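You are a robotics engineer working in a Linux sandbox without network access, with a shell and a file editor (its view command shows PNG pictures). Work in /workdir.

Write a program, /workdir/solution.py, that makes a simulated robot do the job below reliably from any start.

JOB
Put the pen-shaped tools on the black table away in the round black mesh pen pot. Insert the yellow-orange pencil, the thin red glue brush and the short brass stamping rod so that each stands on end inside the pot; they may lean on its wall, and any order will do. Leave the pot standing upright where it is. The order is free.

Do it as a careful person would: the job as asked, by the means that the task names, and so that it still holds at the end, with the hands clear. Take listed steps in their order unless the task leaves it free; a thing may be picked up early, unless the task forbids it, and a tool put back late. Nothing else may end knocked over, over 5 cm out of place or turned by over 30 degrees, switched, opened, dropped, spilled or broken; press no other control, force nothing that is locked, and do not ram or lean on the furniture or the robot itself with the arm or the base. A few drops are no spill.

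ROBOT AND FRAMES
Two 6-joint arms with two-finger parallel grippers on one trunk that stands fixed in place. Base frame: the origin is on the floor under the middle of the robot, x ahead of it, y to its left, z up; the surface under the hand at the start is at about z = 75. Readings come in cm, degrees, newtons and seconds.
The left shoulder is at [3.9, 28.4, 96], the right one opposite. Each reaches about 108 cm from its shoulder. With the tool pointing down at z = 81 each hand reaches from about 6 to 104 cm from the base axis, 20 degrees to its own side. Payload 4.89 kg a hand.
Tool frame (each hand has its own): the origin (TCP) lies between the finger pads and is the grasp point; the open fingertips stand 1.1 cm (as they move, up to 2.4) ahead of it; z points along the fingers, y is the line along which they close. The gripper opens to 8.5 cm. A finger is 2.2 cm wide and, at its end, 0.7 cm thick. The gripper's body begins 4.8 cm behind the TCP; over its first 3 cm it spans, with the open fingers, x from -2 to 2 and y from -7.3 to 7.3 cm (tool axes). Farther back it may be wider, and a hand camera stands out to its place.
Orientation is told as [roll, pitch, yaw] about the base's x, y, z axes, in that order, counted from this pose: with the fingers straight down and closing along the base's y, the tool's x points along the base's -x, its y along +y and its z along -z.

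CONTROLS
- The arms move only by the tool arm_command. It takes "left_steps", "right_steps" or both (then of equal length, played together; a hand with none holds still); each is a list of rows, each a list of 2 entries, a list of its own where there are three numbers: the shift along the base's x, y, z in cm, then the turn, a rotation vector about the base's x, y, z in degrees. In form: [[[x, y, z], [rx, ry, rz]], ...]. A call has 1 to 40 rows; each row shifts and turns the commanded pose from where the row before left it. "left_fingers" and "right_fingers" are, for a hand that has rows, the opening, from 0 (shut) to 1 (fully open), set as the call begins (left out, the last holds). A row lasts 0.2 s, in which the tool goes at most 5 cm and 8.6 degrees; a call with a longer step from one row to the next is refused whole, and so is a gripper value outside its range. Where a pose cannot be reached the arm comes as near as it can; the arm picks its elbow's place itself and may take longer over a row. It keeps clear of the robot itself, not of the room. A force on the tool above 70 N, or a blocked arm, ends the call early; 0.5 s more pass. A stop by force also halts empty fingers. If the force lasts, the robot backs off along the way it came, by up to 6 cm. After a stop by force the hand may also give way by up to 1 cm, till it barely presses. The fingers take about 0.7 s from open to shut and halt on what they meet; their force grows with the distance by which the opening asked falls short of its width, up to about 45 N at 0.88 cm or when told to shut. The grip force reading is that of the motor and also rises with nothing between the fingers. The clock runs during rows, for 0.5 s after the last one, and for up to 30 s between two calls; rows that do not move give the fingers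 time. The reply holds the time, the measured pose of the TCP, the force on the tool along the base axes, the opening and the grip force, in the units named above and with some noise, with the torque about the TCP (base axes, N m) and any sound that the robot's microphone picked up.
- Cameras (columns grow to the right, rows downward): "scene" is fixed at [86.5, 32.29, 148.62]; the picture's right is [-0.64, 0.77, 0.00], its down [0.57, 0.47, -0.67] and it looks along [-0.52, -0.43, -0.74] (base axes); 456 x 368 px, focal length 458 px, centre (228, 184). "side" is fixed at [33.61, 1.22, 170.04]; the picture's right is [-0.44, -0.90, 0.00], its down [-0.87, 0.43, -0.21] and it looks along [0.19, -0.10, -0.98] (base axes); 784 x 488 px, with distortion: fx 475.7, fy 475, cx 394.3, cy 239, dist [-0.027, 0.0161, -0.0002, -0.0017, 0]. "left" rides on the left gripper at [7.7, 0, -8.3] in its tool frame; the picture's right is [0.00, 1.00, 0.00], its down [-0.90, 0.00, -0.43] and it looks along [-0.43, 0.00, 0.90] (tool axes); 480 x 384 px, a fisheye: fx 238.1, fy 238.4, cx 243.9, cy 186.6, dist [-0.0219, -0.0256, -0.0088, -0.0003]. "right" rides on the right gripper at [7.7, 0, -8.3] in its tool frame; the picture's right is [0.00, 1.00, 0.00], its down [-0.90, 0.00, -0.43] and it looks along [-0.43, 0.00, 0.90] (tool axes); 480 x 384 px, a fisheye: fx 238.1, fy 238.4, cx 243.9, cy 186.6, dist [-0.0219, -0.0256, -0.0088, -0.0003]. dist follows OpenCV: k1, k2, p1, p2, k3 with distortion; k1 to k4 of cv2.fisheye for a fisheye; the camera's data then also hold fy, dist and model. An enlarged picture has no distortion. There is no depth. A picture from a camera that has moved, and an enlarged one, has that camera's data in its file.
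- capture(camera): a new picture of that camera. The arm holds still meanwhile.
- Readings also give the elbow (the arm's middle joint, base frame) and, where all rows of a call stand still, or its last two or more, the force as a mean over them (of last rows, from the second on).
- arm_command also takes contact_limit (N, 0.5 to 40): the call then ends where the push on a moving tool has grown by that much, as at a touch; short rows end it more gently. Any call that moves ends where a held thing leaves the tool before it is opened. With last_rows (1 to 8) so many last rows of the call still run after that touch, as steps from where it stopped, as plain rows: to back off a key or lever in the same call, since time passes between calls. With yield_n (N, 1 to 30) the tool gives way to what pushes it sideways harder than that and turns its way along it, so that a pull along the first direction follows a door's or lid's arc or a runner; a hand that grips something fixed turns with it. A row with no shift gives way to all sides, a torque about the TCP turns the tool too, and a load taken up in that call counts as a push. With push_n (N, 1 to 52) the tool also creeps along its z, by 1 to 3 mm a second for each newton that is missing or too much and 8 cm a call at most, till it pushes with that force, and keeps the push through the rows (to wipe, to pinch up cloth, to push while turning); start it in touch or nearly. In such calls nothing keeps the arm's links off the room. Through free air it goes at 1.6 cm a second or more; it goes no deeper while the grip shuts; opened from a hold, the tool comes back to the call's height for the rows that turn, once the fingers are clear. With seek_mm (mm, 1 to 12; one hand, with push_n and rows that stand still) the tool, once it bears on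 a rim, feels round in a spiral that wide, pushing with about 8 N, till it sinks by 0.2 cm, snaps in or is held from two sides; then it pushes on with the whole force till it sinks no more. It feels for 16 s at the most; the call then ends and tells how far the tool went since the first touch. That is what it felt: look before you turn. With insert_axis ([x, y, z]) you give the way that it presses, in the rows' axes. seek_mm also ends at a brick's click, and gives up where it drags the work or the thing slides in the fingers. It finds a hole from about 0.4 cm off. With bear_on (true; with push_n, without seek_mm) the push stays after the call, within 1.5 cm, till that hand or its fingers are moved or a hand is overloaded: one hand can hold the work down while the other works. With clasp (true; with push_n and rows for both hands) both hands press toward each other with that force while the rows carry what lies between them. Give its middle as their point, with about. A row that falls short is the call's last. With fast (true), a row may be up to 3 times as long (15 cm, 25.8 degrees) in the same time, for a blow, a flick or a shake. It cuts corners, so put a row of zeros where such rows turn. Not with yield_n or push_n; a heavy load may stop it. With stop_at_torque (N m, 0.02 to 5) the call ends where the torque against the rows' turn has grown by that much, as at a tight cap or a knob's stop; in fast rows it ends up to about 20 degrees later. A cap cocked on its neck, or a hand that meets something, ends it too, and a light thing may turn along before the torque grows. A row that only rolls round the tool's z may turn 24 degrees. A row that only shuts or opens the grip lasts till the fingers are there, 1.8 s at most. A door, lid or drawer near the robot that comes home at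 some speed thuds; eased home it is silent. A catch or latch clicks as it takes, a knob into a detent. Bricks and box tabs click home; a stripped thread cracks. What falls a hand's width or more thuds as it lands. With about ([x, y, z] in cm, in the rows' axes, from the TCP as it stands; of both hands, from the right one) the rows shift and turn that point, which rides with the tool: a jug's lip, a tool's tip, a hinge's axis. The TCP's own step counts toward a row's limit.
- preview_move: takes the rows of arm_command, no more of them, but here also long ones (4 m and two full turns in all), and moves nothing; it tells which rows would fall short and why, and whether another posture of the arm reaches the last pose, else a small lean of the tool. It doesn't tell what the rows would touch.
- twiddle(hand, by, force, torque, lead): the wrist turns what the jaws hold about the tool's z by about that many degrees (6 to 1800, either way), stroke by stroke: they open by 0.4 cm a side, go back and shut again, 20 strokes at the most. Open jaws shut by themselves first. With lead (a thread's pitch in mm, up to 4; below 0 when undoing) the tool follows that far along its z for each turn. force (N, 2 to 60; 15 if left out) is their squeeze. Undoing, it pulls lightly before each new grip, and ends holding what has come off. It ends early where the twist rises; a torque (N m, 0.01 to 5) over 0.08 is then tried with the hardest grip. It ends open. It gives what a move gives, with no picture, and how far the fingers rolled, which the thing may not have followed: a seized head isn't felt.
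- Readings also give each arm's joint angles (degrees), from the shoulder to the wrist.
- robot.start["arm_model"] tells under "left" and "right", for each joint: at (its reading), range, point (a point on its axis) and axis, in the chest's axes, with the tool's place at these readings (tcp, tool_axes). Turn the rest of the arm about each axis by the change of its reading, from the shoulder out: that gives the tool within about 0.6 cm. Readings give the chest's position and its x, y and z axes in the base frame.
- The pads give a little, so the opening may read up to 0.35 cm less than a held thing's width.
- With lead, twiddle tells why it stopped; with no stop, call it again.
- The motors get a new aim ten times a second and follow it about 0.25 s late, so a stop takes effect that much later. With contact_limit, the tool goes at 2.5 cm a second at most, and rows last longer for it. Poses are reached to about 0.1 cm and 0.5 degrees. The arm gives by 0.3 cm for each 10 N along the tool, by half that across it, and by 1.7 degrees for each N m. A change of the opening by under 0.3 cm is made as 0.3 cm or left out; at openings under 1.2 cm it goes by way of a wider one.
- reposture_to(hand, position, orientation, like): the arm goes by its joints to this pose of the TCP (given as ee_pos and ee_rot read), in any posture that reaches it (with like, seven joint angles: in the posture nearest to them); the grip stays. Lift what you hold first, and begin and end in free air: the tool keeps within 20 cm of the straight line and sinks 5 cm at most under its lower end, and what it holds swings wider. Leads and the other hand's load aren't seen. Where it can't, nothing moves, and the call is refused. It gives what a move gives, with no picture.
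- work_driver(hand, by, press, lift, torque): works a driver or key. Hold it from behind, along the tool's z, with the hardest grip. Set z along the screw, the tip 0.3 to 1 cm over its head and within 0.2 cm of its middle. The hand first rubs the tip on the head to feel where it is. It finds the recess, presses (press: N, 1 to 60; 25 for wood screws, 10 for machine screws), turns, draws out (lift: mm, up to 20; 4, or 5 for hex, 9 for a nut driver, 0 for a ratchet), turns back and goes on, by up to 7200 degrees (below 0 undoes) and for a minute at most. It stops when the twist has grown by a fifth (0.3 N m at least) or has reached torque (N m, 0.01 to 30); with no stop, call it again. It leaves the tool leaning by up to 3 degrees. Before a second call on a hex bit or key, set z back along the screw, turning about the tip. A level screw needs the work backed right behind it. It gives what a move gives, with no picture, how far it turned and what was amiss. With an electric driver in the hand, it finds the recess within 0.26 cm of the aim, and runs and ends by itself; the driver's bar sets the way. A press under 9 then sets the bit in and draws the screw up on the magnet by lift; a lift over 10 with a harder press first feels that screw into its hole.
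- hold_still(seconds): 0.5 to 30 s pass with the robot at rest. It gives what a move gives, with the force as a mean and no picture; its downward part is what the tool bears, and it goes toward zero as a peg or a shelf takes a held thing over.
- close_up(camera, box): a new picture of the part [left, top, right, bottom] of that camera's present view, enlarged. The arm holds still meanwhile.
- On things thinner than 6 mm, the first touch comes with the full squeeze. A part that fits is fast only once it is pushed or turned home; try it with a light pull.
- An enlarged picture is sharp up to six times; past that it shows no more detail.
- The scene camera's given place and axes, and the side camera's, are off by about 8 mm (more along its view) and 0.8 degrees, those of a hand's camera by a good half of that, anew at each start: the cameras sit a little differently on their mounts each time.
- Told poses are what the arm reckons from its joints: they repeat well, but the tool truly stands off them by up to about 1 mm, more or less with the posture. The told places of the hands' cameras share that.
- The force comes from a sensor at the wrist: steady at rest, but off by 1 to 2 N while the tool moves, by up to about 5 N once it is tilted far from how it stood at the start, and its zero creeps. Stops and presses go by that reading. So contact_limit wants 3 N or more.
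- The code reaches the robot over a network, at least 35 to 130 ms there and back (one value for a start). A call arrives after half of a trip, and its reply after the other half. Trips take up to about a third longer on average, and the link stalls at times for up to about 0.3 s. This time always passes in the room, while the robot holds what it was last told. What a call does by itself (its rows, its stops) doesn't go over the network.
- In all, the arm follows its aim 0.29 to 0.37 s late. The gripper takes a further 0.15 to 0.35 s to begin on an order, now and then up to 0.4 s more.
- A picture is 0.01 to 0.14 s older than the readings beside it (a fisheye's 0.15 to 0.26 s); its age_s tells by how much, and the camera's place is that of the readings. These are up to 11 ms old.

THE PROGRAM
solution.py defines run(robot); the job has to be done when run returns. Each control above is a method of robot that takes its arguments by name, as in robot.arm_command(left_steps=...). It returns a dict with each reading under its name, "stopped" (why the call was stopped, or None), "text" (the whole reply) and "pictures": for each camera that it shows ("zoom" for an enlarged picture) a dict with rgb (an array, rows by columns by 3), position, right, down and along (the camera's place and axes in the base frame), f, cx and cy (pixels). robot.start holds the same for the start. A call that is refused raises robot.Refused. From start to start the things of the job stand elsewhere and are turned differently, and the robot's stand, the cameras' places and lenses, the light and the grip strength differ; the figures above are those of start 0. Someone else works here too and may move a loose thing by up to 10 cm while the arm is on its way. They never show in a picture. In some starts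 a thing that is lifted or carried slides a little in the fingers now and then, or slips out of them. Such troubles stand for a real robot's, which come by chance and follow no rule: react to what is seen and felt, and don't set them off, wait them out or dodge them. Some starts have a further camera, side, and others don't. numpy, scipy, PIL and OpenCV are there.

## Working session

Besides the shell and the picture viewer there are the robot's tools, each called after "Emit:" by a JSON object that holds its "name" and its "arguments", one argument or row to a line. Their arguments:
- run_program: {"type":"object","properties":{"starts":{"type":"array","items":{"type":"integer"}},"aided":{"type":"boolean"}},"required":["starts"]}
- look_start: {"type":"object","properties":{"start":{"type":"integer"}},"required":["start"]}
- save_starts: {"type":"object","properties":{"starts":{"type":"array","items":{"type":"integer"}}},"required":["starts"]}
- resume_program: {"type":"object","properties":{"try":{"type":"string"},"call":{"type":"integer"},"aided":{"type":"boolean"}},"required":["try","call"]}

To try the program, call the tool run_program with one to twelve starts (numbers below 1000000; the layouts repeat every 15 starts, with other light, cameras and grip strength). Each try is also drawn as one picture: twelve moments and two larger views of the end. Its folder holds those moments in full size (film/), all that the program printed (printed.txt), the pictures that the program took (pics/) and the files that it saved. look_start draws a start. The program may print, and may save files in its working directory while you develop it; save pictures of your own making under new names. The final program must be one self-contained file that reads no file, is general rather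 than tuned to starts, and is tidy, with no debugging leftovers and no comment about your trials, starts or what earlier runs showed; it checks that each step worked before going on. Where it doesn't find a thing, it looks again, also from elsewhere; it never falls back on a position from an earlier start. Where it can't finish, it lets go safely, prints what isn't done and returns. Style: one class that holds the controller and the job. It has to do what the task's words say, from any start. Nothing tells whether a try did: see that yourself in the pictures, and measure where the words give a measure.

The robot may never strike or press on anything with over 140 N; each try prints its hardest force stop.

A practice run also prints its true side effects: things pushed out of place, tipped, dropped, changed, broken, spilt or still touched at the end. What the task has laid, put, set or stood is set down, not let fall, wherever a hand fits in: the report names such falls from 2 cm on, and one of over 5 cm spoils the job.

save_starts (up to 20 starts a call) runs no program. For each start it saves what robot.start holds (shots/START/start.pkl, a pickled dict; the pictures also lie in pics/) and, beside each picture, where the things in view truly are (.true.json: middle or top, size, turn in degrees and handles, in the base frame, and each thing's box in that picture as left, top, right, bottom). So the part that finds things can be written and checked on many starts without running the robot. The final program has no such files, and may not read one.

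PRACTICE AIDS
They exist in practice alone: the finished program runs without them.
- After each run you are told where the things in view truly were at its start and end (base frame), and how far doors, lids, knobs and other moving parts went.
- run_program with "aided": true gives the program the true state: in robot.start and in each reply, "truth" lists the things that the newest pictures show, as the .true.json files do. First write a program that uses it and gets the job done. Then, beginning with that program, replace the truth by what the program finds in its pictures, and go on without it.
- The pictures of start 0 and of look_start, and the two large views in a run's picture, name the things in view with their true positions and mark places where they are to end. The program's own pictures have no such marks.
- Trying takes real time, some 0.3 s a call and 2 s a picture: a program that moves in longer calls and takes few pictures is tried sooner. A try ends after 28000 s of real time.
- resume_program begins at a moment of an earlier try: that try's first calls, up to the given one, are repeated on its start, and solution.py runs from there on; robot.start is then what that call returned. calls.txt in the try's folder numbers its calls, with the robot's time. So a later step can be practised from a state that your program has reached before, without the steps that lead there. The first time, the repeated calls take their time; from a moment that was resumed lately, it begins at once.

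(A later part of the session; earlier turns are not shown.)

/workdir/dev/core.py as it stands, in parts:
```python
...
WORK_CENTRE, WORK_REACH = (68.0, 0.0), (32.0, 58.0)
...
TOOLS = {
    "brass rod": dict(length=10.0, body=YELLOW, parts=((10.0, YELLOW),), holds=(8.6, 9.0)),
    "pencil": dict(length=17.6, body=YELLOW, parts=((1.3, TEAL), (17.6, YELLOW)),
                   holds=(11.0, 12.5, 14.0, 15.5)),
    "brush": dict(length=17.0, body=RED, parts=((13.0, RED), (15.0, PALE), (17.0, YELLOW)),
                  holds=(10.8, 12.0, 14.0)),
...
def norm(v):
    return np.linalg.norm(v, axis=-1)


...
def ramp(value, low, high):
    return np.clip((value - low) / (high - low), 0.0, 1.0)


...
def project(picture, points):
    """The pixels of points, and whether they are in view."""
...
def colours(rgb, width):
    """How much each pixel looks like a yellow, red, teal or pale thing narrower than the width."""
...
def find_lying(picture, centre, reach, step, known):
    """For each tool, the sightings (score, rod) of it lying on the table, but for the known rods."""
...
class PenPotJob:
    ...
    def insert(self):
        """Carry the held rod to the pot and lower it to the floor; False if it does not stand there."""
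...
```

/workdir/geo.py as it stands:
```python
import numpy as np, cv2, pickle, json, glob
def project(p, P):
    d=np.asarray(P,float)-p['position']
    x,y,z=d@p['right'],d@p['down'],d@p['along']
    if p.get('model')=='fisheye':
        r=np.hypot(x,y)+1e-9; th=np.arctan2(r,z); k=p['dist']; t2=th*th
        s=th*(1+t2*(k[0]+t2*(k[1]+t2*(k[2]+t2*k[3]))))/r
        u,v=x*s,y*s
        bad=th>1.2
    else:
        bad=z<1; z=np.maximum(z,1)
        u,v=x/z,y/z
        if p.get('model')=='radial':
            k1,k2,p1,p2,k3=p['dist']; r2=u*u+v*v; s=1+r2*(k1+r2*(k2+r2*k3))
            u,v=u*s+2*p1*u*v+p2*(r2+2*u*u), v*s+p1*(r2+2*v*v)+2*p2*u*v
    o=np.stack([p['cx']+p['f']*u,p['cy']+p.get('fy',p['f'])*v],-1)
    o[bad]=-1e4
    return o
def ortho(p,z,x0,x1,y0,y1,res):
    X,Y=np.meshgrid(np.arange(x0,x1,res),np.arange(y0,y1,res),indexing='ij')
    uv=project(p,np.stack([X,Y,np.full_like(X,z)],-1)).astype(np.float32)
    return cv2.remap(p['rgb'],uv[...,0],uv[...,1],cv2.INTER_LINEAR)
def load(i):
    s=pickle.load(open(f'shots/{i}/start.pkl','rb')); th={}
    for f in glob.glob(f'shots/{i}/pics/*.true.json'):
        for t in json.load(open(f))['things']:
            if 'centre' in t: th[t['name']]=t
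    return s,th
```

Emit:
{"name": "run_program", "arguments": {
  "starts": [1],
  "aided": true
}}

```text
start 1: the program ran to its end; ended at 327 s after 158 calls; force stops 0; side effects: none; picture: runs/006_start1/film.png
truly, at the start (base frame, cm): brass flower stamp middle [55.8, 14.2, 75.5], turned -3.0 degrees; pen pot top [75.7, -20.2, 75.4], turned 151.0 degrees; glue brush middle [51.5, -35.7, 75.5], turned 134.0 degrees; pencil middle [84.9, -25.7, 75.4], turned 88.0 degrees; pen pot middle [75.7, -20.2, 79.9], turned 151.0 degrees; tape backing scrap middle [93.8, -0.1, 75.0], its own corners [[92.2, 0.1, 75.0], [92.3, -0.8, 75.0], [95.2, -0.3, 75.0], [95.0, 0.4, 75.0]], 100% lying open; leather card holder middle [95.6, 21.8, 75.1], turned -69.0 degrees; mallet middle [93.1, -9.6, 75.7], turned -177.0 degrees; four-prong pricking iron middle [102.1, 11.1, 75.2], turned -37.0 degrees; clear ruler middle [95.0, 31.2, 75.2], turned 151.0 degrees
truly, at the end (base frame, cm): brass flower stamp middle [77.7, -20.3, 80.3], turned 13.0 degrees; pen pot top [76.2, -20.5, 75.4], turned 149.0 degrees; glue brush middle [77.5, -19.4, 82.4], turned 12.0 degrees; pencil middle [78.0, -20.9, 82.9], turned -180.0 degrees
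g pencil 0.98 [[73.1,-21.1,75.4],[82.4,-21.1,90.3]] true [78.0, -20.9, 82.9] yaw-180.0 tilt105 z[75.3, 90.4]
        find_leaning brush 0.87 [[72.7,-20.3,75.4],[81.9,-18.5,89.6]] true [77.5, -19.4, 82.4] yaw12.0 tilt123 z[75.0, 89.8]
        find_leaning brass rod 0.47 [[80.8,-21.6,75.4],[79.8,-20.1,85.2]] true [77.7, -20.3, 80.3] yaw13.0 tilt78 z[75.3, 85.2]
 284.5 inspect_pot() -> True pot [-0.2,-0.5] potted pencil[-0.2,-0.2,-0.0]lean31 brush[-0.2,0.0,0.1]lean33 [0.7s #38]
 284.5 put_away(brush,[62.6,-22.7]) -> [76.0,-21.0]  [3.6s #38]
 284.5 plan_pick ->  brass rod right [46.7,-13.9,77.6,91.8,-22.0] gap 3 hold 8.6 clear 3.7 ins -0.3 [1.2s #38]
        find_lying brass rod:(0.78) pencil:(0.48) brush:()
 289.7 spot ->   [0.1s #39]
 289.7 put_away(brass rod,[76.3,-20.9]) -> [46.8,-18.2]  [1.3s #39]
        find_lying brass rod:() pencil:() brush:()
 292.8 spot ->   [0.0s #40]
        find_pot 0.51 [-0.2,-0.5]
        find_leaning pencil 0.99 [[73.1,-21.1,75.4],[82.4,-21.1,90.3]] true [78.0, -20.9, 82.9] yaw-180.0 tilt105 z[75.3, 90.4]
        find_leaning brush 0.89 [[72.9,-20.3,75.4],[81.6,-18.7,89.9]] true [77.5, -19.4, 82.4] yaw12.0 tilt123 z[75.0, 89.8]
        find_leaning brass rod 0.40 [[81.0,-21.6,75.4],[79.7,-20.1,85.2]] true [77.7, -20.3, 80.3] yaw13.0 tilt78 z[75.3, 85.2]
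 297.8 inspect_pot() -> True pot [-0.2,-0.5] potted pencil[-0.2,-0.2,-0.0]lean31 brush[-0.2,-0.1,0.3]lean31 [0.7s #42]
        find_lying brass rod:() pencil:() brush:()
 300.6 spot ->   [0.0s #43]
        find_lying brass rod:(0.39) pencil:(0.22) brush:()
 303.7 spot ->   [0.0s #44]
        find_lying brass rod:() pencil:() brush:()
 307.2 spot ->   [0.0s #45]
        find_lying brass rod:(0.31) pencil:(0.18) brush:()
 310.3 spot ->   [0.0s #46]
        find_lying brass rod:() pencil:() brush:()
 313.4 spot ->   [0.0s #47]
        find_lying brass rod:() pencil:() brush:()
 321.5 spot ->   [0.0s #48]
        find_lying brass rod:() pencil:() brush:()
 324.3 spot ->   [0.0s #49]
        find_lying brass rod:() pencil:() brush:()
 326.5 spot ->   [0.0s #50]
        find_lying brass rod:() pencil:() brush:()
 326.5 spot ->   [0.0s #51]
        find_lying brass rod:() pencil:() brush:()
 326.5 spot ->   [0.0s #52]
        find_lying brass rod:() pencil:() brush:()
 326.5 spot ->   [0.0s #53]
 326.5 search(brass rod,[46.8,-18.2]) -> None  [1.9s #53]
 326.5 put_away(brass rod,[46.8,-18.2]) -> None  [1.9s #53]
Not done, not seen standing in the pot: brass rod
clock 326.5 pictures 54
```

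```bash
cd /workdir && head -120 runs/006_start1/printed.txt | cut -c1-210
```

```text
        camera_shift ([-0.9,0.1,1.2],0.78)
        camera_shift ([-0.5,-0.4,-0.2],0.77)
        find_lying brass rod:(0.95) pencil:(0.58) brush:(0.48)
  15.6 spot ->  brass rod[0.1,0.1,-0.0] [0.1s #3]
        find_lying brass rod:(0.93,0.68) pencil:(0.88,0.59) brush:(0.97)
  15.6 spot ->  pencil[-0.3,-0.5,0.0] brush[-0.1,-0.3,-0.0] brass rod[-0.0,-0.2,-0.0] [0.1s #3]
  15.6 survey ->  front 47.0 right -50.2 shift {left:[-0.9,0.1,1.2],right:[-0.5,-0.4,-0.2]} [0.8s #3]
        find_pot 0.98 [-0.5,-1.4]
        find_pot 0.76 [-0.3,-0.4]
        find_pot 0.38 [9.7,59.2]
        find_pot 0.72 [-0.5,-0.2]
        find_pot 0.81 [0.2,-0.4]
        find_leaning pencil 0.53 [[85.1,-32.6,75.4],[80.7,-18.7,85.1]] true [84.9, -25.7, 75.4] yaw88.0 tilt0 z[75.0, 75.7]
        find_leaning brush 0.15 [[89.2,-9.2,75.4],[77.1,-16.5,84.8]] true [51.5, -35.7, 75.5] yaw134.0 tilt0 z[75.0, 76.0]
        find_leaning brass rod 0.57 [[85.5,-23.0,75.4],[81.0,-21.2,84.1]] true [55.8, 14.2, 75.5] yaw-3.0 tilt0 z[75.0, 76.0]
  20.4 inspect_pot() -> True pot [0.2,-0.4] potted  [0.7s #5]
  20.4 locate_pot((pic,pic,pic,pic)) -> True  [1.1s #5]
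  20.4 plan_pick ->  brass rod left [60.4,13.7,77.6,-3.6,-36.0] gap 3 hold 8.5 clear 2.7 ins 0.7 [1.2s #5]
        find_lying brass rod:(0.91) pencil:(0.59) brush:()
  29.4 spot ->  brass rod[-0.0,0.1,-0.0] [0.1s #6]
  29.4 plan_pick ->  brass rod left [60.4,14.1,77.6,-3.3,-36.0] gap 3 hold 8.5 clear 2.7 ins 0.7 [0.9s #6]
        find_lying brass rod:(0.88) pencil:(0.60) brush:()
  34.2 spot ->  brass rod[-0.1,0.1,-0.0] [0.1s #7]
  34.2 plan_pick ->  brass rod left [60.4,14.0,77.6,-3.1,-36.0] gap 3 hold 8.5 clear 2.7 ins 0.7 [0.8s #7]
  38.9 send ->  STOP rows 8 {'contact_limit': 4} | stopped in row 7 (left hand): the force on the tool changed by as much as w gap 3.04 at [60.4,14.0,77.6,-3.2,-35.9] [0.0s #7]
  40.6 pinch ->  brass rod True gap 0.96 F 45 dz 0.07 [0.0s #7]
  40.6 plan_carry ->  ([60.4,14.0,81.6,-3.2,-35.8],[67.1,-2.3,89.3,-22.5,2.1],[73.7,-18.6,96.9,-41.8,40.0],[73.7,-18.6,96.9,-41.8,40.0]) clear 1.8 rows 18 [0.2s #7]
  42.9 send ->  STOP rows 19 {} | stopped in row 7 (left hand): the held thing left the tool; the commanded p gap 0.00 at [64.4,4.2,86.1,-14.6,-13.4] [0.0s #7]
  42.9 insert() -> False gap 0.00 foot [-19.3,26.9,5.0] [0.3s #7]
  44.2 put_away(brass rod,[68.0,0.0]) -> [61.0,5.1]  [3.4s #7]
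        find_lying brass rod:(0.91,0.44) pencil:(0.59,0.32) brush:(0.76)
  46.4 spot ->  brush[0.7,-0.2,-0.0] brass rod[0.0,0.0,-0.0] [0.1s #8]
  46.4 search(brass rod,[61.0,5.1]) -> None  [0.1s #8]
  46.4 plan_pick ->  brass rod left [65.5,3.7,77.6,-24.5,-36.0] gap 3 hold 8.5 clear 2.7 ins 0.7 [1.3s #8]
        find_lying brass rod:(0.90) pencil:(0.57) brush:()
  50.0 spot ->  brass rod[0.1,0.0,-0.0] [0.1s #9]
  50.0 plan_pick ->  brass rod left [65.5,3.7,77.6,-24.7,-36.0] gap 3 hold 8.5 clear 2.7 ins 0.7 [1.0s #9]
        find_lying brass rod:(0.88) pencil:(0.59) brush:()
  54.8 spot ->  brass rod[-0.1,0.1,-0.0] [0.1s #10]
  54.8 plan_pick ->  brass rod left [65.4,3.7,77.6,-25.0,-36.0] gap 3 hold 8.5 clear 2.7 ins 0.7 [1.0s #10]
  60.0 send ->  STOP rows 9 {'contact_limit': 4} | stopped in row 8 (left hand): the force on the tool changed by as much as w gap 3.00 at [65.3,3.7,77.6,-24.8,-35.9] [0.0s #10]
  61.5 pinch ->  brass rod True gap 0.96 F 46 dz 0.06 [0.0s #10]
  61.5 plan_carry ->  ([65.4,3.7,81.6,-24.8,-35.8],[69.5,-7.5,89.3,-33.3,2.1],[73.7,-18.7,96.9,-41.8,40.0],[73.7,-18.7,96.9,-41.8,40.0]) clear 1.8 rows 14 [0.2s #10]
  65.2 send ->  STOP rows 15 {} | stopped in row 15 (left hand): the held thing left the tool; the commanded  gap 0.00 at [73.7,-18.6,96.8,-42.3,39.4] [0.0s #10]
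  65.2 insert() -> False gap 0.00 foot [-2.5,2.2,11.6] [0.3s #10]
  66.6 put_away(brass rod,[61.0,5.1]) -> [74.3,-19.2]  [4.0s #10]
        find_lying brass rod:(0.86,0.69) pencil:(0.75,0.53) brush:(0.87)
  68.9 spot ->  pencil[-0.2,-0.1,0.0] brush[0.3,-0.2,-0.0] brass rod[0.1,-0.1,-0.0] [0.1s #11]
  68.9 search(brass rod,[74.3,-19.2]) -> None  [0.1s #11]
  68.9 plan_pick ->  brass rod right [61.3,-7.9,77.6,157.3,-36.0] gap 3 hold 8.5 clear 2.7 ins 0.7 [0.9s #11]
        find_lying brass rod:(0.89,0.60) pencil:(0.65,0.60) brush:()
  80.6 spot ->  pencil[-0.1,-0.3,0.0] brass rod[0.1,-0.1,-0.0] [0.1s #12]
  80.6 plan_pick ->  brass rod right [61.4,-7.9,77.6,157.1,-36.0] gap 3 hold 8.5 clear 2.7 ins 0.7 [0.8s #12]
        find_lying brass rod:(0.87) pencil:(0.61) brush:()
  85.3 spot ->  brass rod[0.1,-0.1,-0.0] [0.1s #13]
  85.3 plan_pick ->  brass rod right [61.4,-7.9,77.6,157.0,-36.0] gap 3 hold 8.5 clear 2.7 ins 0.7 [0.7s #13]
  90.1 send ->  STOP rows 8 {'contact_limit': 4} | stopped in row 8 (right hand): the force on the tool changed by as much as  gap 3.00 at [61.4,-7.9,77.6,157.0,-35.7] [0.0s #13]
  91.8 pinch ->  brass rod True gap 0.96 F 45 dz 0.05 [0.0s #13]
  91.8 plan_carry ->  ([61.4,-7.9,79.4,157.0,-35.7],[61.4,-7.9,82.2,157.0,-35.7],[68.4,-7.6,82.2,17.0,-35.7],[68.4,-7.6,96.9,17.0,40.0],[73.1,-21.5,96.9,17.0,40.0]) clear 1.8 rows 40 [0.2s #13]
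  98.6 send ->  STOP rows 41 {} | stopped in row 30 (right hand): the held thing left the tool; the commanded gap 0.00 at [68.3,-7.7,90.1,16.7,5.8] [0.0s #13]
  98.6 insert() -> False gap 0.00 foot [-13.1,11.3,6.7] [0.4s #13]
 100.0 put_away(brass rod,[74.3,-19.2]) -> [66.3,-8.3]  [3.1s #13]
        find_lying brass rod:(0.88,0.69) pencil:(0.95,0.60) brush:()
 101.8 spot ->  pencil[-0.3,-0.5,0.0] brass rod[-0.1,-0.2,-0.0] [0.1s #14]
 101.8 search(brass rod,[66.3,-8.3]) -> None  [0.1s #14]
 101.8 plan_pick ->  brass rod right [75.0,-4.4,77.6,21.1,-22.0] gap 3 hold 8.6 clear 3.4 ins 0.3 [0.8s #14]
        find_lying brass rod:(0.90,0.73) pencil:(0.60,0.49) brush:()
 104.8 spot ->  brass rod[0.1,-0.0,-0.0] [0.1s #15]
 104.8 plan_pick ->  brass rod right [75.1,-4.2,77.6,21.4,-22.0] gap 3 hold 8.6 clear 3.2 ins 0.3 [0.9s #15]
        find_lying brass rod:(0.88,0.63) pencil:(0.60,0.43) brush:()
 109.7 spot ->  brass rod[0.0,0.0,-0.0] [0.1s #16]
 109.7 plan_pick ->  brass rod right [75.0,-4.2,77.6,21.4,-22.0] gap 3 hold 8.6 clear 3.2 ins 0.3 [0.9s #16]
 114.6 send ->  STOP rows 8 {'contact_limit': 4} | stopped in row 7 (right hand): the force on the tool changed by as much as  gap 3.00 at [75.1,-4.2,77.6,21.4,-22.1] [0.0s #16]
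 116.3 pinch ->  brass rod True gap 0.96 F 45 dz 0.07 [0.0s #16]
 116.3 plan_carry ->  ([75.1,-4.2,79.5,21.4,-22.1],[68.2,-3.0,82.2,21.4,-22.1],[70.9,-11.9,96.6,17.0,54.0],[73.8,-21.3,96.6,17.0,54.0]) clear 1.8 rows 19 [0.2s #16]
        find_pot 1.08 [0.1,0.0]
 121.3 check_pot() -> True pot [-0.3,-0.1] gap 0.96 off(tool) [0.0,-0.1,0.0] z [86.7, 96.7] vs [86.9,96.6] [0.0s #17]
 132.4 send ->  STOP rows 21 {'contact_limit': 3.5} | stopped in row 15 (right hand): the force on the tool changed by as much as gap 0.96 at [76.2,-20.6,85.1,17.6,53.9] [0.0s #17]
 132.4 insert() -> True gap 0.96 foot [0.2,-0.0,0.1] [0.5s #17]
        find_pot 0.71 [0.1,-0.4]
        find_leaning pencil 0.55 [[85.0,-32.7,75.4],[80.9,-18.9,85.5]] true [84.9, -25.7, 75.4] yaw88.0 tilt0 z[75.0, 75.7]
        find_leaning brush 0.15 [[88.4,-9.2,75.4],[76.9,-16.9,85.1]] true [51.5, -35.7, 75.5] yaw134.0 tilt0 z[75.0, 76.0]
        find_leaning brass rod 0.65 [[85.7,-20.0,75.4],[81.3,-21.0,84.4]] true [77.7, -20.2, 80.3] yaw17.0 tilt77 z[75.3, 85.2]
 142.0 inspect_pot() -> True pot [0.1,-0.4] potted  [0.7s #19]
 142.0 put_away(brass rod,[66.3,-8.3]) -> [76.3,-20.9]  [4.2s #19]
        find_lying brass rod:(0.69) pencil:(0.96) brush:(0.53)
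 145.2 spot ->  pencil[-0.3,-0.4,0.0] [0.1s #20]
        find_pot 0.72 [0.1,0.1]
        find_leaning pencil 0.53 [[84.9,-33.3,75.4],[81.0,-19.5,85.5]] true [84.9, -25.7, 75.4] yaw88.0 tilt0 z[75.0, 75.7]
        find_leaning brush 0.15 [[89.6,-9.2,75.4],[77.4,-16.3,84.9]] true [51.5, -35.7, 75.5] yaw134.0 tilt0 z[75.0, 76.0]
        find_leaning brass rod 0.67 [[80.2,-20.7,75.4],[79.1,-19.2,85.2]] true [77.7, -20.2, 80.3] yaw17.0 tilt77 z[75.3, 85.2]
 150.8 inspect_pot() -> True pot [0.1,0.1] potted brass rod[2.0,0.2,0.0]lean10 [0.7s #22]
 150.8 search(brass rod,[76.3,-20.9]) -> None  [0.8s #22]
 150.8 put_away(brass rod,[76.3,-20.9]) -> None  [0.8s #22]
 150.8 plan_pick ->  pencil right [84.5,-28.6,77.6,-92.2,-22.0] gap 3 hold 10.6 clear 3.7 ins 1.1 [0.3s #22]
        find_lying brass rod:(0.69) pencil:(0.96) brush:()
 155.8 spot ->  pencil[-0.1,-0.2,0.0] [0.1s #23]
 155.8 plan_pick ->  pencil right [84.7,-28.5,77.6,-92.3,-22.0] gap 3 hold 10.6 clear 3.7 ins 1.1 [0.3s #23]
        find_lying brass rod:(0.69) pencil:(0.96) brush:()
 160.0 spot ->  pencil[-0.0,-0.3,0.0] [0.1s #24]
 160.0 plan_pick ->  pencil right [84.8,-28.6,77.6,-92.3,-22.0] gap 3 hold 10.6 clear 3.7 ins 1.1 [0.3s #24]
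 164.4 send ->  STOP rows 8 {'contact_limit': 4} | stopped in row 8 (right hand): the force on the tool changed by as much as  gap 3.04 at [84.8,-28.6,77.6,-92.1,-22.2] [0.0s #24]
 166.1 pinch ->  pencil True gap 0.85 F 44 dz 0.05 [0.0s #24]
 166.1 plan_carry ->  ([84.8,-28.6,90.7,-92.1,-22.2],[67.3,-27.7,94.6,-37.5,15.9],[73.1,-21.4,98.5,17.1,54.0],[73.1,-21.4,98.5,17.1,54.0]) clear 1.8 rows 26 [0.2s #24]
        find_pot 1.08 [0.0,0.0]
 172.6 check_pot() -> True pot [0.1,0.1] gap 0.75 off(tool) [0.2,0.0,0.2] z [86.5, 103.9] vs [86.9,104.0] [0.0s #25]
 183.2 send ->  STOP rows 21 {'contact_limit': 3.5} | stopped in row 13 (right hand): the force on the tool changed by as much as gap 0.72 at [75.5,-20.6,87.4,17.2,54.2] [0.0s #25]
 183.2 insert() -> True gap 0.72 foot [-1.4,-0.4,0.4] [0.5s #25]
        find_pot 0.61 [-0.3,0.1]
        find_leaning pencil 1.00 [[73.0,-21.1,75.4],[82.5,-20.8,90.2]] true [78.0, -20.8, 82.8] yaw-179.0 tilt104 z[75.3, 90.4]
        find_leaning brush 0.15 [[89.2,-9.2,75.4],[77.0,-16.3,84.9]] true [51.5, -35.7, 75.5] yaw134.0 tilt0 z[75.0, 76.0]
        find_leaning brass rod 0.59 [[79.8,-21.3,75.4],[79.2,-19.2,85.2]] true [77.7, -20.2, 80.3] yaw17.0 tilt76 z[75.3, 85.2]
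 193.6 inspect_pot() -> True pot [-0.3,0.1] potted pencil[-0.2,-0.1,-0.0]lean32 [0.7s #27]
 193.6 put_away(pencil,[68.0,0.0]) -> [75.9,-20.4]  [2.3s #27]
 193.6 plan_pick ->  brush right [49.1,-33.2,77.6,135.5,-22.0] gap 3 hold 11.6 clear 3.7 ins 0.6 [0.7s #27]
        find_lying brass rod:() pencil:() brush:(0.97)
 199.6 spot ->  brush[0.1,-0.1,-0.0] [0.1s #28]
 199.6 plan_pick ->  brush right [49.8,-33.9,77.6,133.3,-22.0] gap 3 hold 10.4 clear 3.7 ins 0.5 [0.4s #28]
        find_lying brass rod:(0.63,0.63) pencil:(0.36,0.36) brush:(0.97)
 203.9 spot ->  brush[-0.0,-0.1,-0.0] brass rod[-30.9,2.0,-4.8] [0.1s #29]
```

View /workdir/runs/006_start1/film.png

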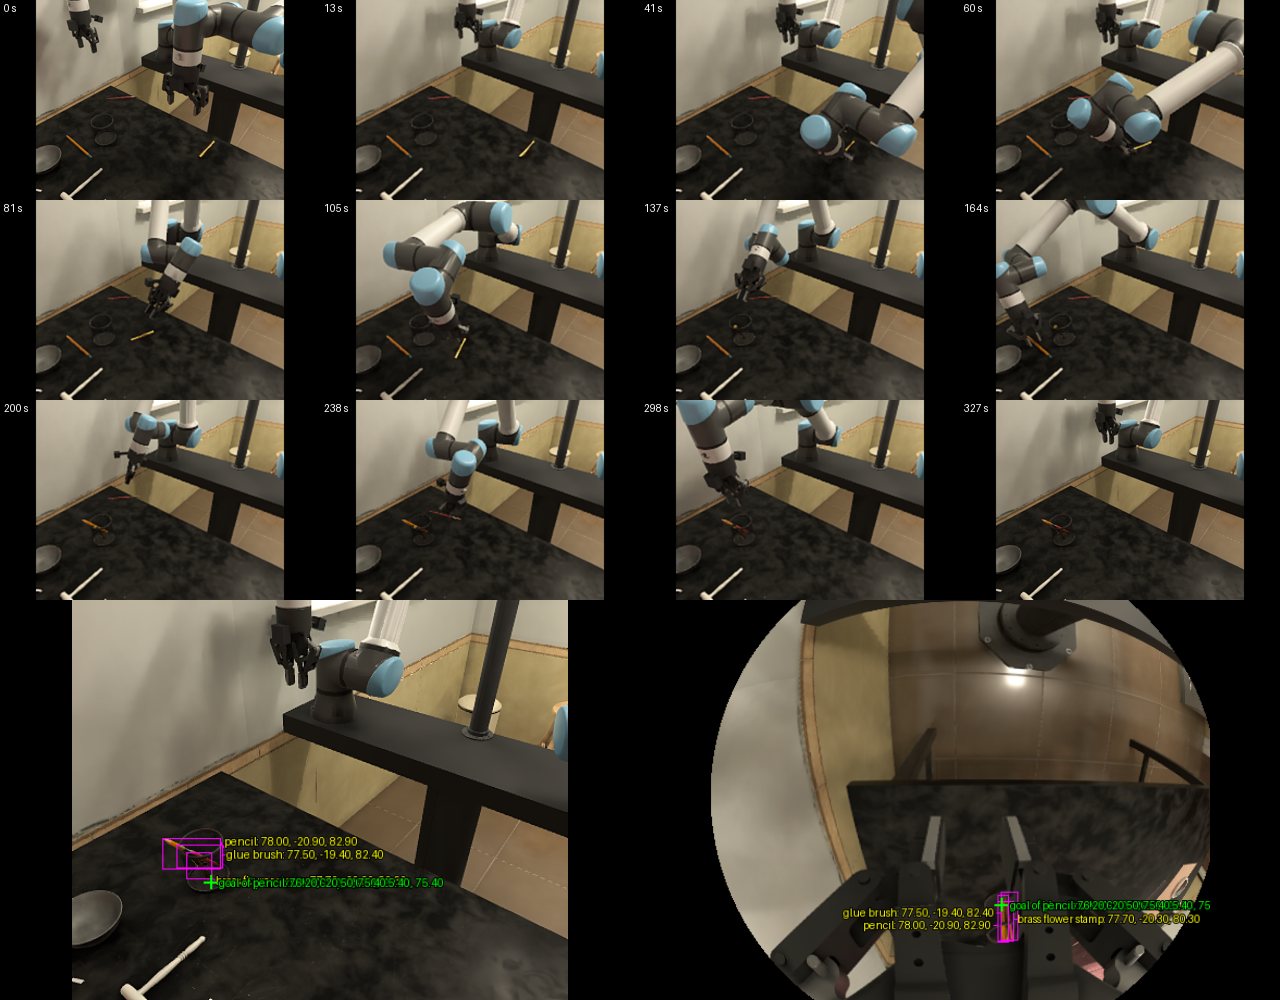

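```bash
cd /workdir && cat > dev/show.py <<'E'
import sys,pickle,cv2,numpy as np
sys.path.insert(0,'/workdir/dev'); from core import *
L=pickle.load(open('/workdir/runs/%s/log.pkl'%sys.argv[1],'rb')); mode=sys.argv[2]; ims=[]
for k in sys.argv[3:]:
    e=L[int(k)]; p=e['pic']; im=p['rgb'][:,:,::-1].copy()
    if mode=='pot':
        c=project(p,np.r_[e['pot'],80.0])[0].astype(int); im=cv2.copyMakeBorder(im,100,100,100,100,0)[c[1]+20:c[1]+180,c[0]+20:c[0]+180]
        im=cv2.resize(im,(384,384),interpolation=cv2.INTER_CUBIC)
    else:
        c=np.zeros((384,480,3),np.uint8); s=min(480/im.shape[1],384/im.shape[0]); im=cv2.resize(im,None,fx=s,fy=s); c[:im.shape[0],:im.shape[1]]=im; im=c
    cv2.putText(im,k+' '+e['stack'][1],(5,16),0,0.5,(0,255,0),1); ims.append(im)
n=4 if mode=='pot' else 3
while len(ims)%n: ims.append(np.zeros_like(ims[0]))
cv2.imwrite('/workdir/v/a.png',np.vstack([np.hstack(ims[k:k+n]) for k in range(0,len(ims),n)]))
E
python3 dev/show.py 006_start1 pot 18 19 21 22 26 27 37 38; cp v/a.png v/b.png;  python3 dev/show.py 006_start1 full 17 18 20 25 29 39
```

```text
(no output)
```

View /workdir/v/b.png

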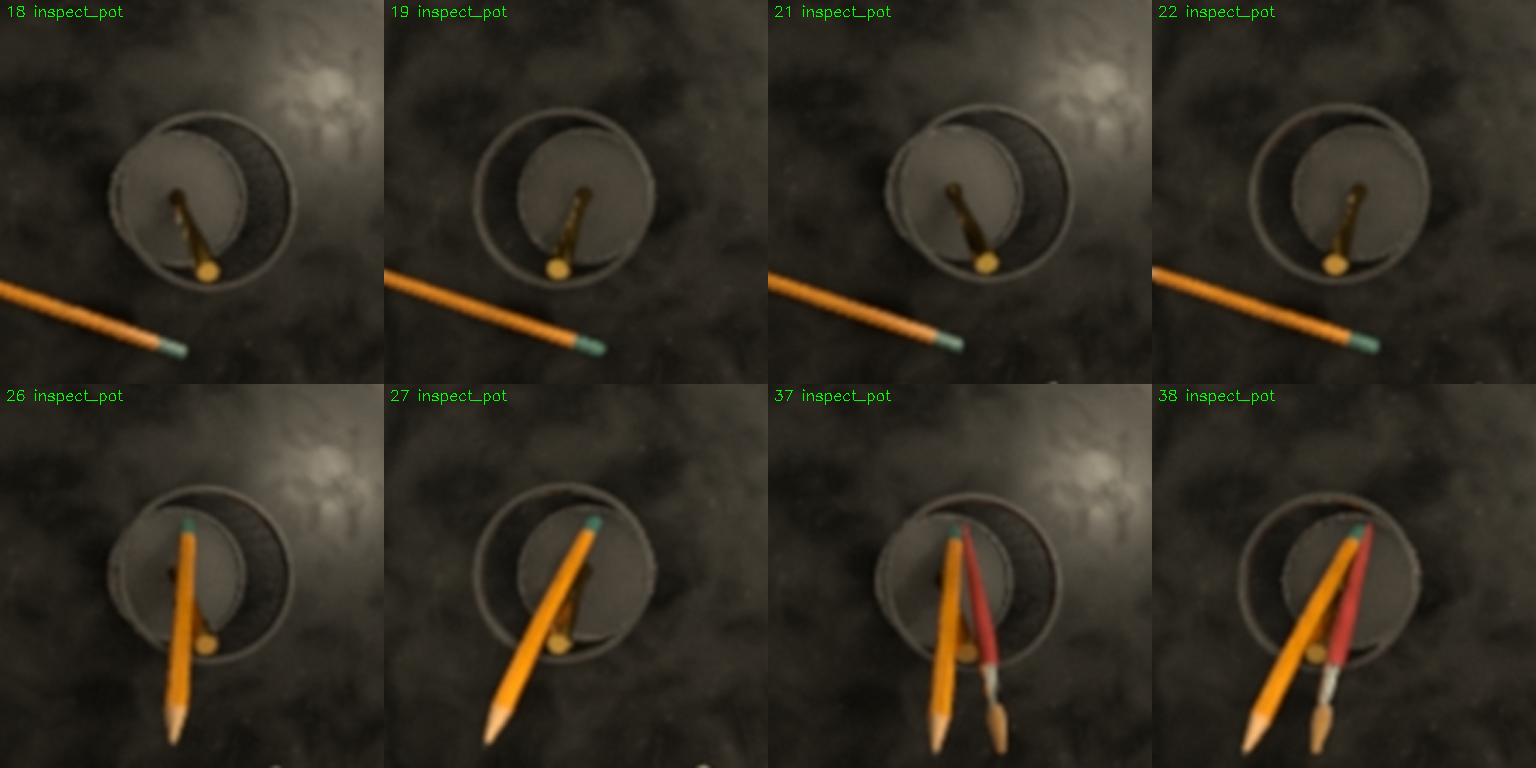

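View /workdir/v/a.png

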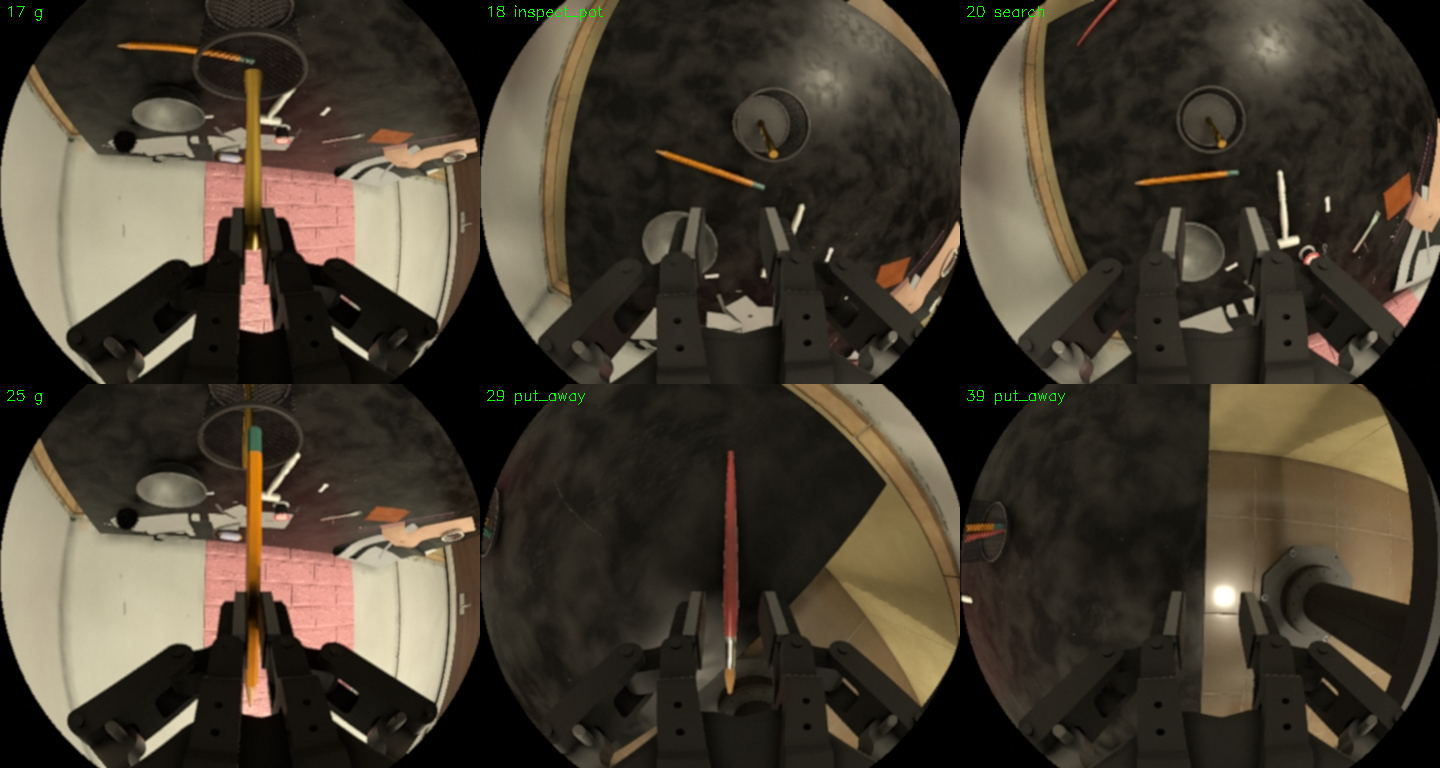

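```bash
cd /workdir && cat > dev/t_col.py <<'E'
import sys,pickle,cv2,numpy as np
sys.path.insert(0,'/workdir/dev'); from core import *
def tints(rgb,width):
    ground=cv2.medianBlur(rgb,int(2.5*width)|1).astype(np.float32)
    fine=cv2.GaussianBlur(rgb.astype(np.float32),(0,0),width/20)
    r,g,b=np.moveaxis(np.log((fine+15)/(ground+15)),-1,0)
    warm=ramp(r-b,0.13,0.3); yellow=ramp((g-b)/np.maximum(r-b,0.01),0.35,0.55)
    teal=ramp(g-r,0.05,0.2); pale=ramp(np.minimum(g,b),0.3,0.6)*(1-warm)
    return np.dstack([warm*yellow,warm*(1-yellow),teal,pale]).astype(np.float32)
L=pickle.load(open('/workdir/runs/%s/log.pkl'%sys.argv[1],'rb')); rows=[[],[],[]]
for k in sys.argv[2:]:
    e=L[int(k)]; p=e['pic']; c=project(p,np.r_[e['pot'],80.0])[0].astype(int)
    def show(m): return np.clip(m@np.array([[0,255,255],[0,0,255],[255,160,0],[110,110,110]]),0,255).astype(np.uint8)
    for row,im in zip(rows,(p['rgb'][:,:,::-1].copy(),show(colours(p['rgb'].astype(np.float32),28)),show(tints(p['rgb'],28)))):
        row.append(cv2.resize(cv2.copyMakeBorder(im,100,100,100,100,0)[c[1]+20:c[1]+180,c[0]+20:c[0]+180],(300,300)))
cv2.imwrite('/workdir/v/a.png',np.vstack([np.hstack(r) for r in rows]))
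E
python3 dev/t_col.py 006_start1 18 19 26 37 38
```

```text
(no output)
```

View /workdir/v/a.png

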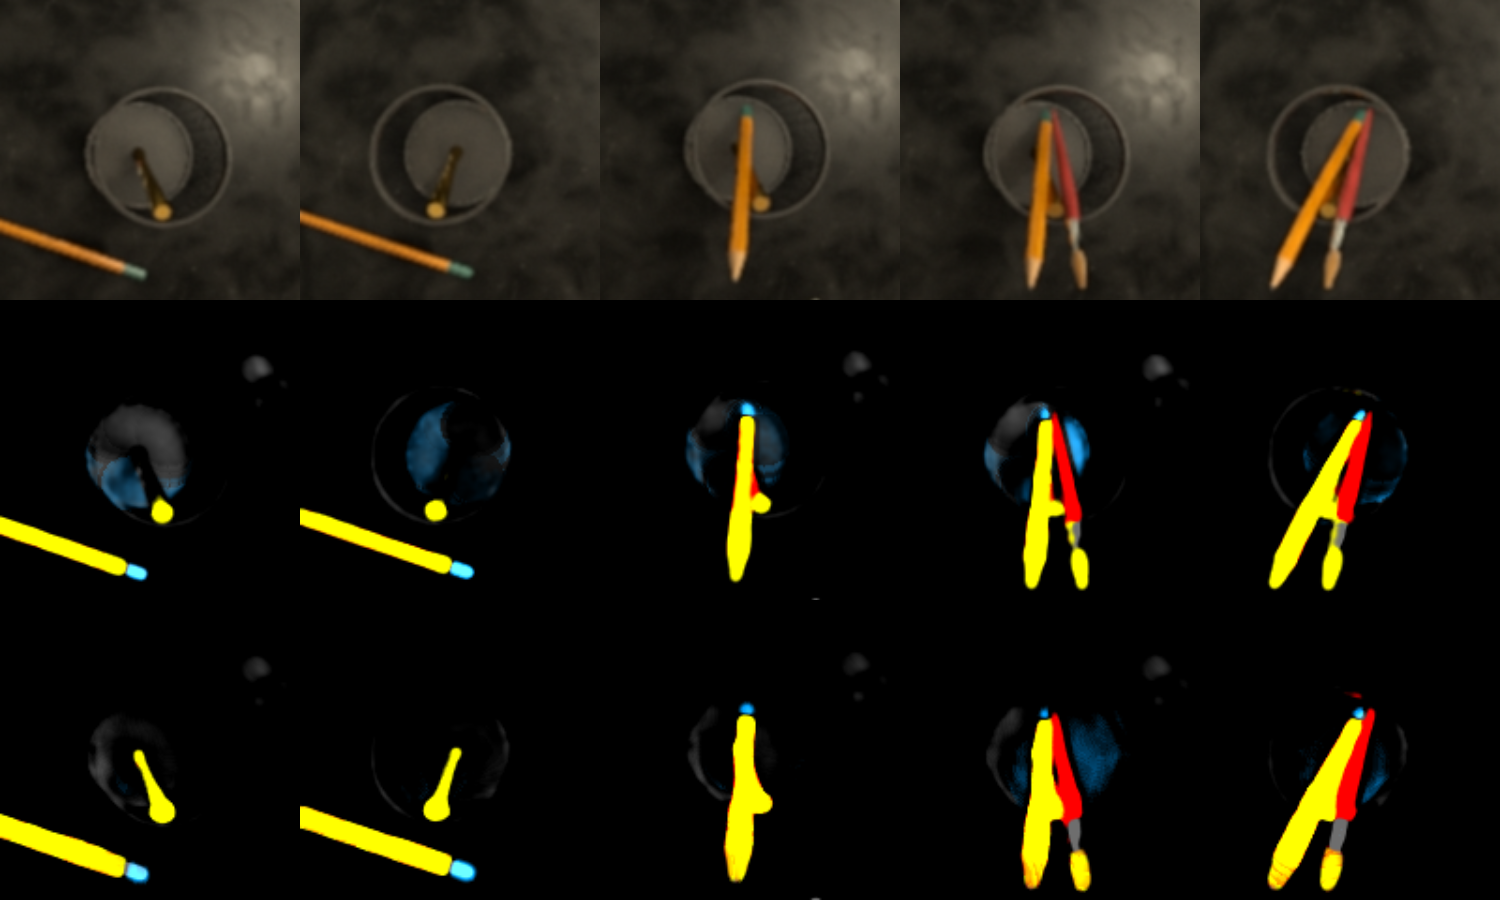

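```bash
cd /workdir && cat > dev/t_det2.py <<'E'
import sys,os,pickle; sys.path[:0]=['/workdir/dev','/workdir']; os.chdir('/workdir')
from geo import load
import core; from core import *
TRUE={"brass rod":"brass flower stamp","pencil":"pencil","brush":"glue brush"}
sh=pickle.load(open('dev/shifts.pkl','rb'))
def tints(rgb,width):
    ground=cv2.medianBlur(rgb.astype(np.uint8),int(2.5*width)|1).astype(np.float32)
    fine=cv2.GaussianBlur(rgb.astype(np.float32),(0,0),width/28)
    r,g,b=np.moveaxis(np.log((fine+15)/(ground+15)),-1,0)
    warm=ramp(r-b,0.1,0.27); yellow=ramp((g-b)/np.maximum(r-b,0.01),0.3,0.5)
    teal=ramp(g-r,0.03,0.15); pale=ramp(np.minimum(g,b),0.25,0.55)*(1-warm)
    return np.dstack([warm*yellow,warm*(1-yellow),teal,pale]).astype(np.float32)
old=core.colours
for i in range(15):
  s,th=load(i)
  for cam in ('left','right'):
    p=s['pictures'][cam]
    R=Rotation.from_euler('xyz',s[cam+'_ee_rot'],degrees=True).as_matrix()@np.diag([-1.,1,-1]); p=dict(p,position=p['position']+R@sh[i,cam])
    o=''
    for fn in (old,tints):
      core.colours=fn; f=find_lying(p,WORK_CENTRE,WORK_REACH,0.2,[])
      for n in TOOLS:
        c=np.array(th[TRUE[n]]['centre']); F=sorted(f[n],key=lambda x:-x[0]); pc=np.array(th['pencil']['centre'])
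        good=[x for x in F if norm(x[1].mean(0)-c)<3]; bad=[x for x in F if norm(x[1].mean(0)-c)>=3 and not(n=='brass rod' and norm(x[1].mean(0)-pc)<6) and x[0]>0.5]
        o+='%.2f(%.1f)'%(good[0][0],norm(good[0][1].mean(0)-c)) if good else '    -    '
        o+=('/%.2f '%bad[0][0] if bad else '      ')
      o+='|| '
    print('%2d %5s'%(i,cam),o)
E
python3 dev/t_det2.py
```

```text
 0  left 0.92(0.1)      0.85(0.5)/0.60     -          || 0.84(0.1)      0.87(0.4)/0.65 0.51(1.8)      || 
 0 right     -          0.92(0.5)      0.95(0.4)      ||     -    /0.55 0.95(0.6)      0.96(0.4)      || 
 1  left 0.91(0.2)      0.83(0.2)/0.59     -          || 0.87(0.2)      0.93(0.2)/0.61     -          || 
 1 right     -              -    /0.52 0.97(0.2)      ||     -              -    /0.54 0.93(0.3)      || 
 2  left 0.89(0.3)          -    /0.60     -          || 0.81(0.3)          -    /0.62     -          || 
 2 right     -          0.96(0.2)      0.95(0.1)      ||     -    /0.62 0.96(0.3)/0.58 0.96(0.1)      || 
 3  left 0.87(0.4)      0.95(0.2)/0.60 0.94(0.4)      || 0.73(0.4)      0.94(0.4)/0.64 0.95(0.3)      || 
 3 right 0.89(0.8)      0.95(0.5)/0.52 0.97(0.7)      || 0.83(0.3)      0.96(0.4)/0.62 0.94(0.8)      || 
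 4  left 0.89(0.4)      0.94(0.8)/0.60     -    /0.69 || 0.82(0.4)      0.97(0.8)/0.62     -    /0.68 || 
 4 right     -          0.96(0.8)          -          ||     -          0.96(0.7)          -          || 
 5  left 0.89(0.2)      0.55(0.2)/0.60     -          || 0.80(0.2)      0.63(0.8)/0.63 0.67(1.0)      || 
 5 right 0.81(0.3)      0.85(1.8)/0.51 0.95(0.5)      || 0.67(0.9)      0.89(1.7)/0.68 0.91(0.6)      || 
 6  left 0.89(0.4)      0.76(1.6)/0.60 0.94(0.4)      || 0.75(0.3)      0.84(1.8)/0.64 0.94(0.4)      || 
 6 right 0.92(0.3)      0.95(0.2)/0.58 0.98(0.3)      || 0.69(1.1)      0.95(0.3)/0.71 0.95(0.4)      || 
 7  left 0.89(0.4)      0.85(0.4)/0.60     -          || 0.79(0.7)/0.58 0.89(0.8)/0.63     -          || 
 7 right     -          0.95(0.7)      0.72(0.6)      ||     -    /0.57 0.95(0.7)      0.77(0.6)      || 
 8  left 0.89(0.3)      0.87(0.8)/0.60     -    /0.65 || 0.80(0.3)      0.87(1.5)/0.62     -    /0.71 || 
 8 right     -          0.94(0.7)      0.97(0.3)      ||     -          0.96(0.8)      0.97(0.3)      || 
 9  left 0.89(0.2)      0.92(0.3)/0.60 0.53(0.1)      || 0.81(0.1)      0.94(0.5)/0.62 0.85(0.8)/0.74 || 
 9 right 0.58(1.6)      0.86(0.5)      0.74(0.4)      || 0.72(2.0)      0.94(0.8)      0.76(0.5)      || 
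10  left 0.84(0.4)      0.41(0.9)/0.61 0.84(1.5)      || 0.72(0.5)      0.44(0.8)/0.65 0.84(2.0)      || 
10 right 0.72(0.4)      0.69(0.5)/0.65 0.91(0.4)      || 0.69(1.0)      0.72(0.6)/0.76 0.93(0.6)      || 
11  left 0.91(0.3)      0.94(0.4)/0.59     -          || 0.80(0.4)      0.95(0.5)/0.63     -          || 
11 right 0.95(0.2)      0.93(0.2)/0.58 0.98(0.1)      || 0.80(0.7)      0.97(0.3)/0.66 0.97(0.1)      || 
12  left 0.87(0.4)      0.89(0.3)/0.61     -          || 0.78(0.5)      0.83(0.9)/0.63     -          || 
12 right     -          0.97(0.2)      0.97(0.2)      ||     -          0.97(0.2)      0.96(0.3)      || 
13  left 0.90(0.2)      0.63(2.9)/0.60 0.96(0.2)      || 0.80(0.1)      0.61(2.9)/0.68 0.96(0.2)      || 
13 right 0.82(0.1)      0.94(0.2)/0.62 0.97(0.5)      || 0.69(1.1)      0.95(0.1)/0.68 0.96(0.6)      || 
14  left 0.89(0.5)      0.89(0.7)/0.60 0.68(0.3)      || 0.77(0.4)      0.92(1.2)/0.64 0.78(0.3)      || 
14 right 0.86(0.4)      0.96(0.4)/0.61 0.92(0.4)      || 0.69(1.1)      0.97(0.4)/0.68 0.93(0.7)      || 
```

```bash
cd /workdir && cat > dev/t_fp.py <<'E'
import sys,os,pickle; sys.path[:0]=['/workdir/dev','/workdir']; os.chdir('/workdir')
from geo import load
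import core; from core import *
ims=[]
for i in (4,8,9):
    s,th=load(i); p=s['pictures']['left']
    f=find_lying(p,WORK_CENTRE,WORK_REACH,0.2,[]); im=p['rgb'][:,:,::-1].copy()
    for sc,rod in f['brush']:
        if sc>0.45:
            print(i,round(sc,2),rod.round(1).tolist()); uv=project(p,rod)[0].astype(int)
            for u in uv: cv2.circle(im,tuple(int(x) for x in u),4,(0,255,0),1)
    ims.append(im)
cv2.imwrite('v/a.png',np.hstack(ims))
E
python3 dev/t_fp.py
```

```text
4 0.69 [[46.9, -10.1, 75.4], [46.7, 6.9, 75.4]]
8 0.66 [[67.1, -47.3, 75.4], [70.2, -30.5, 75.4]]
9 0.54 [[75.6, -44.8, 75.4], [81.8, -29.0, 75.4]]
```

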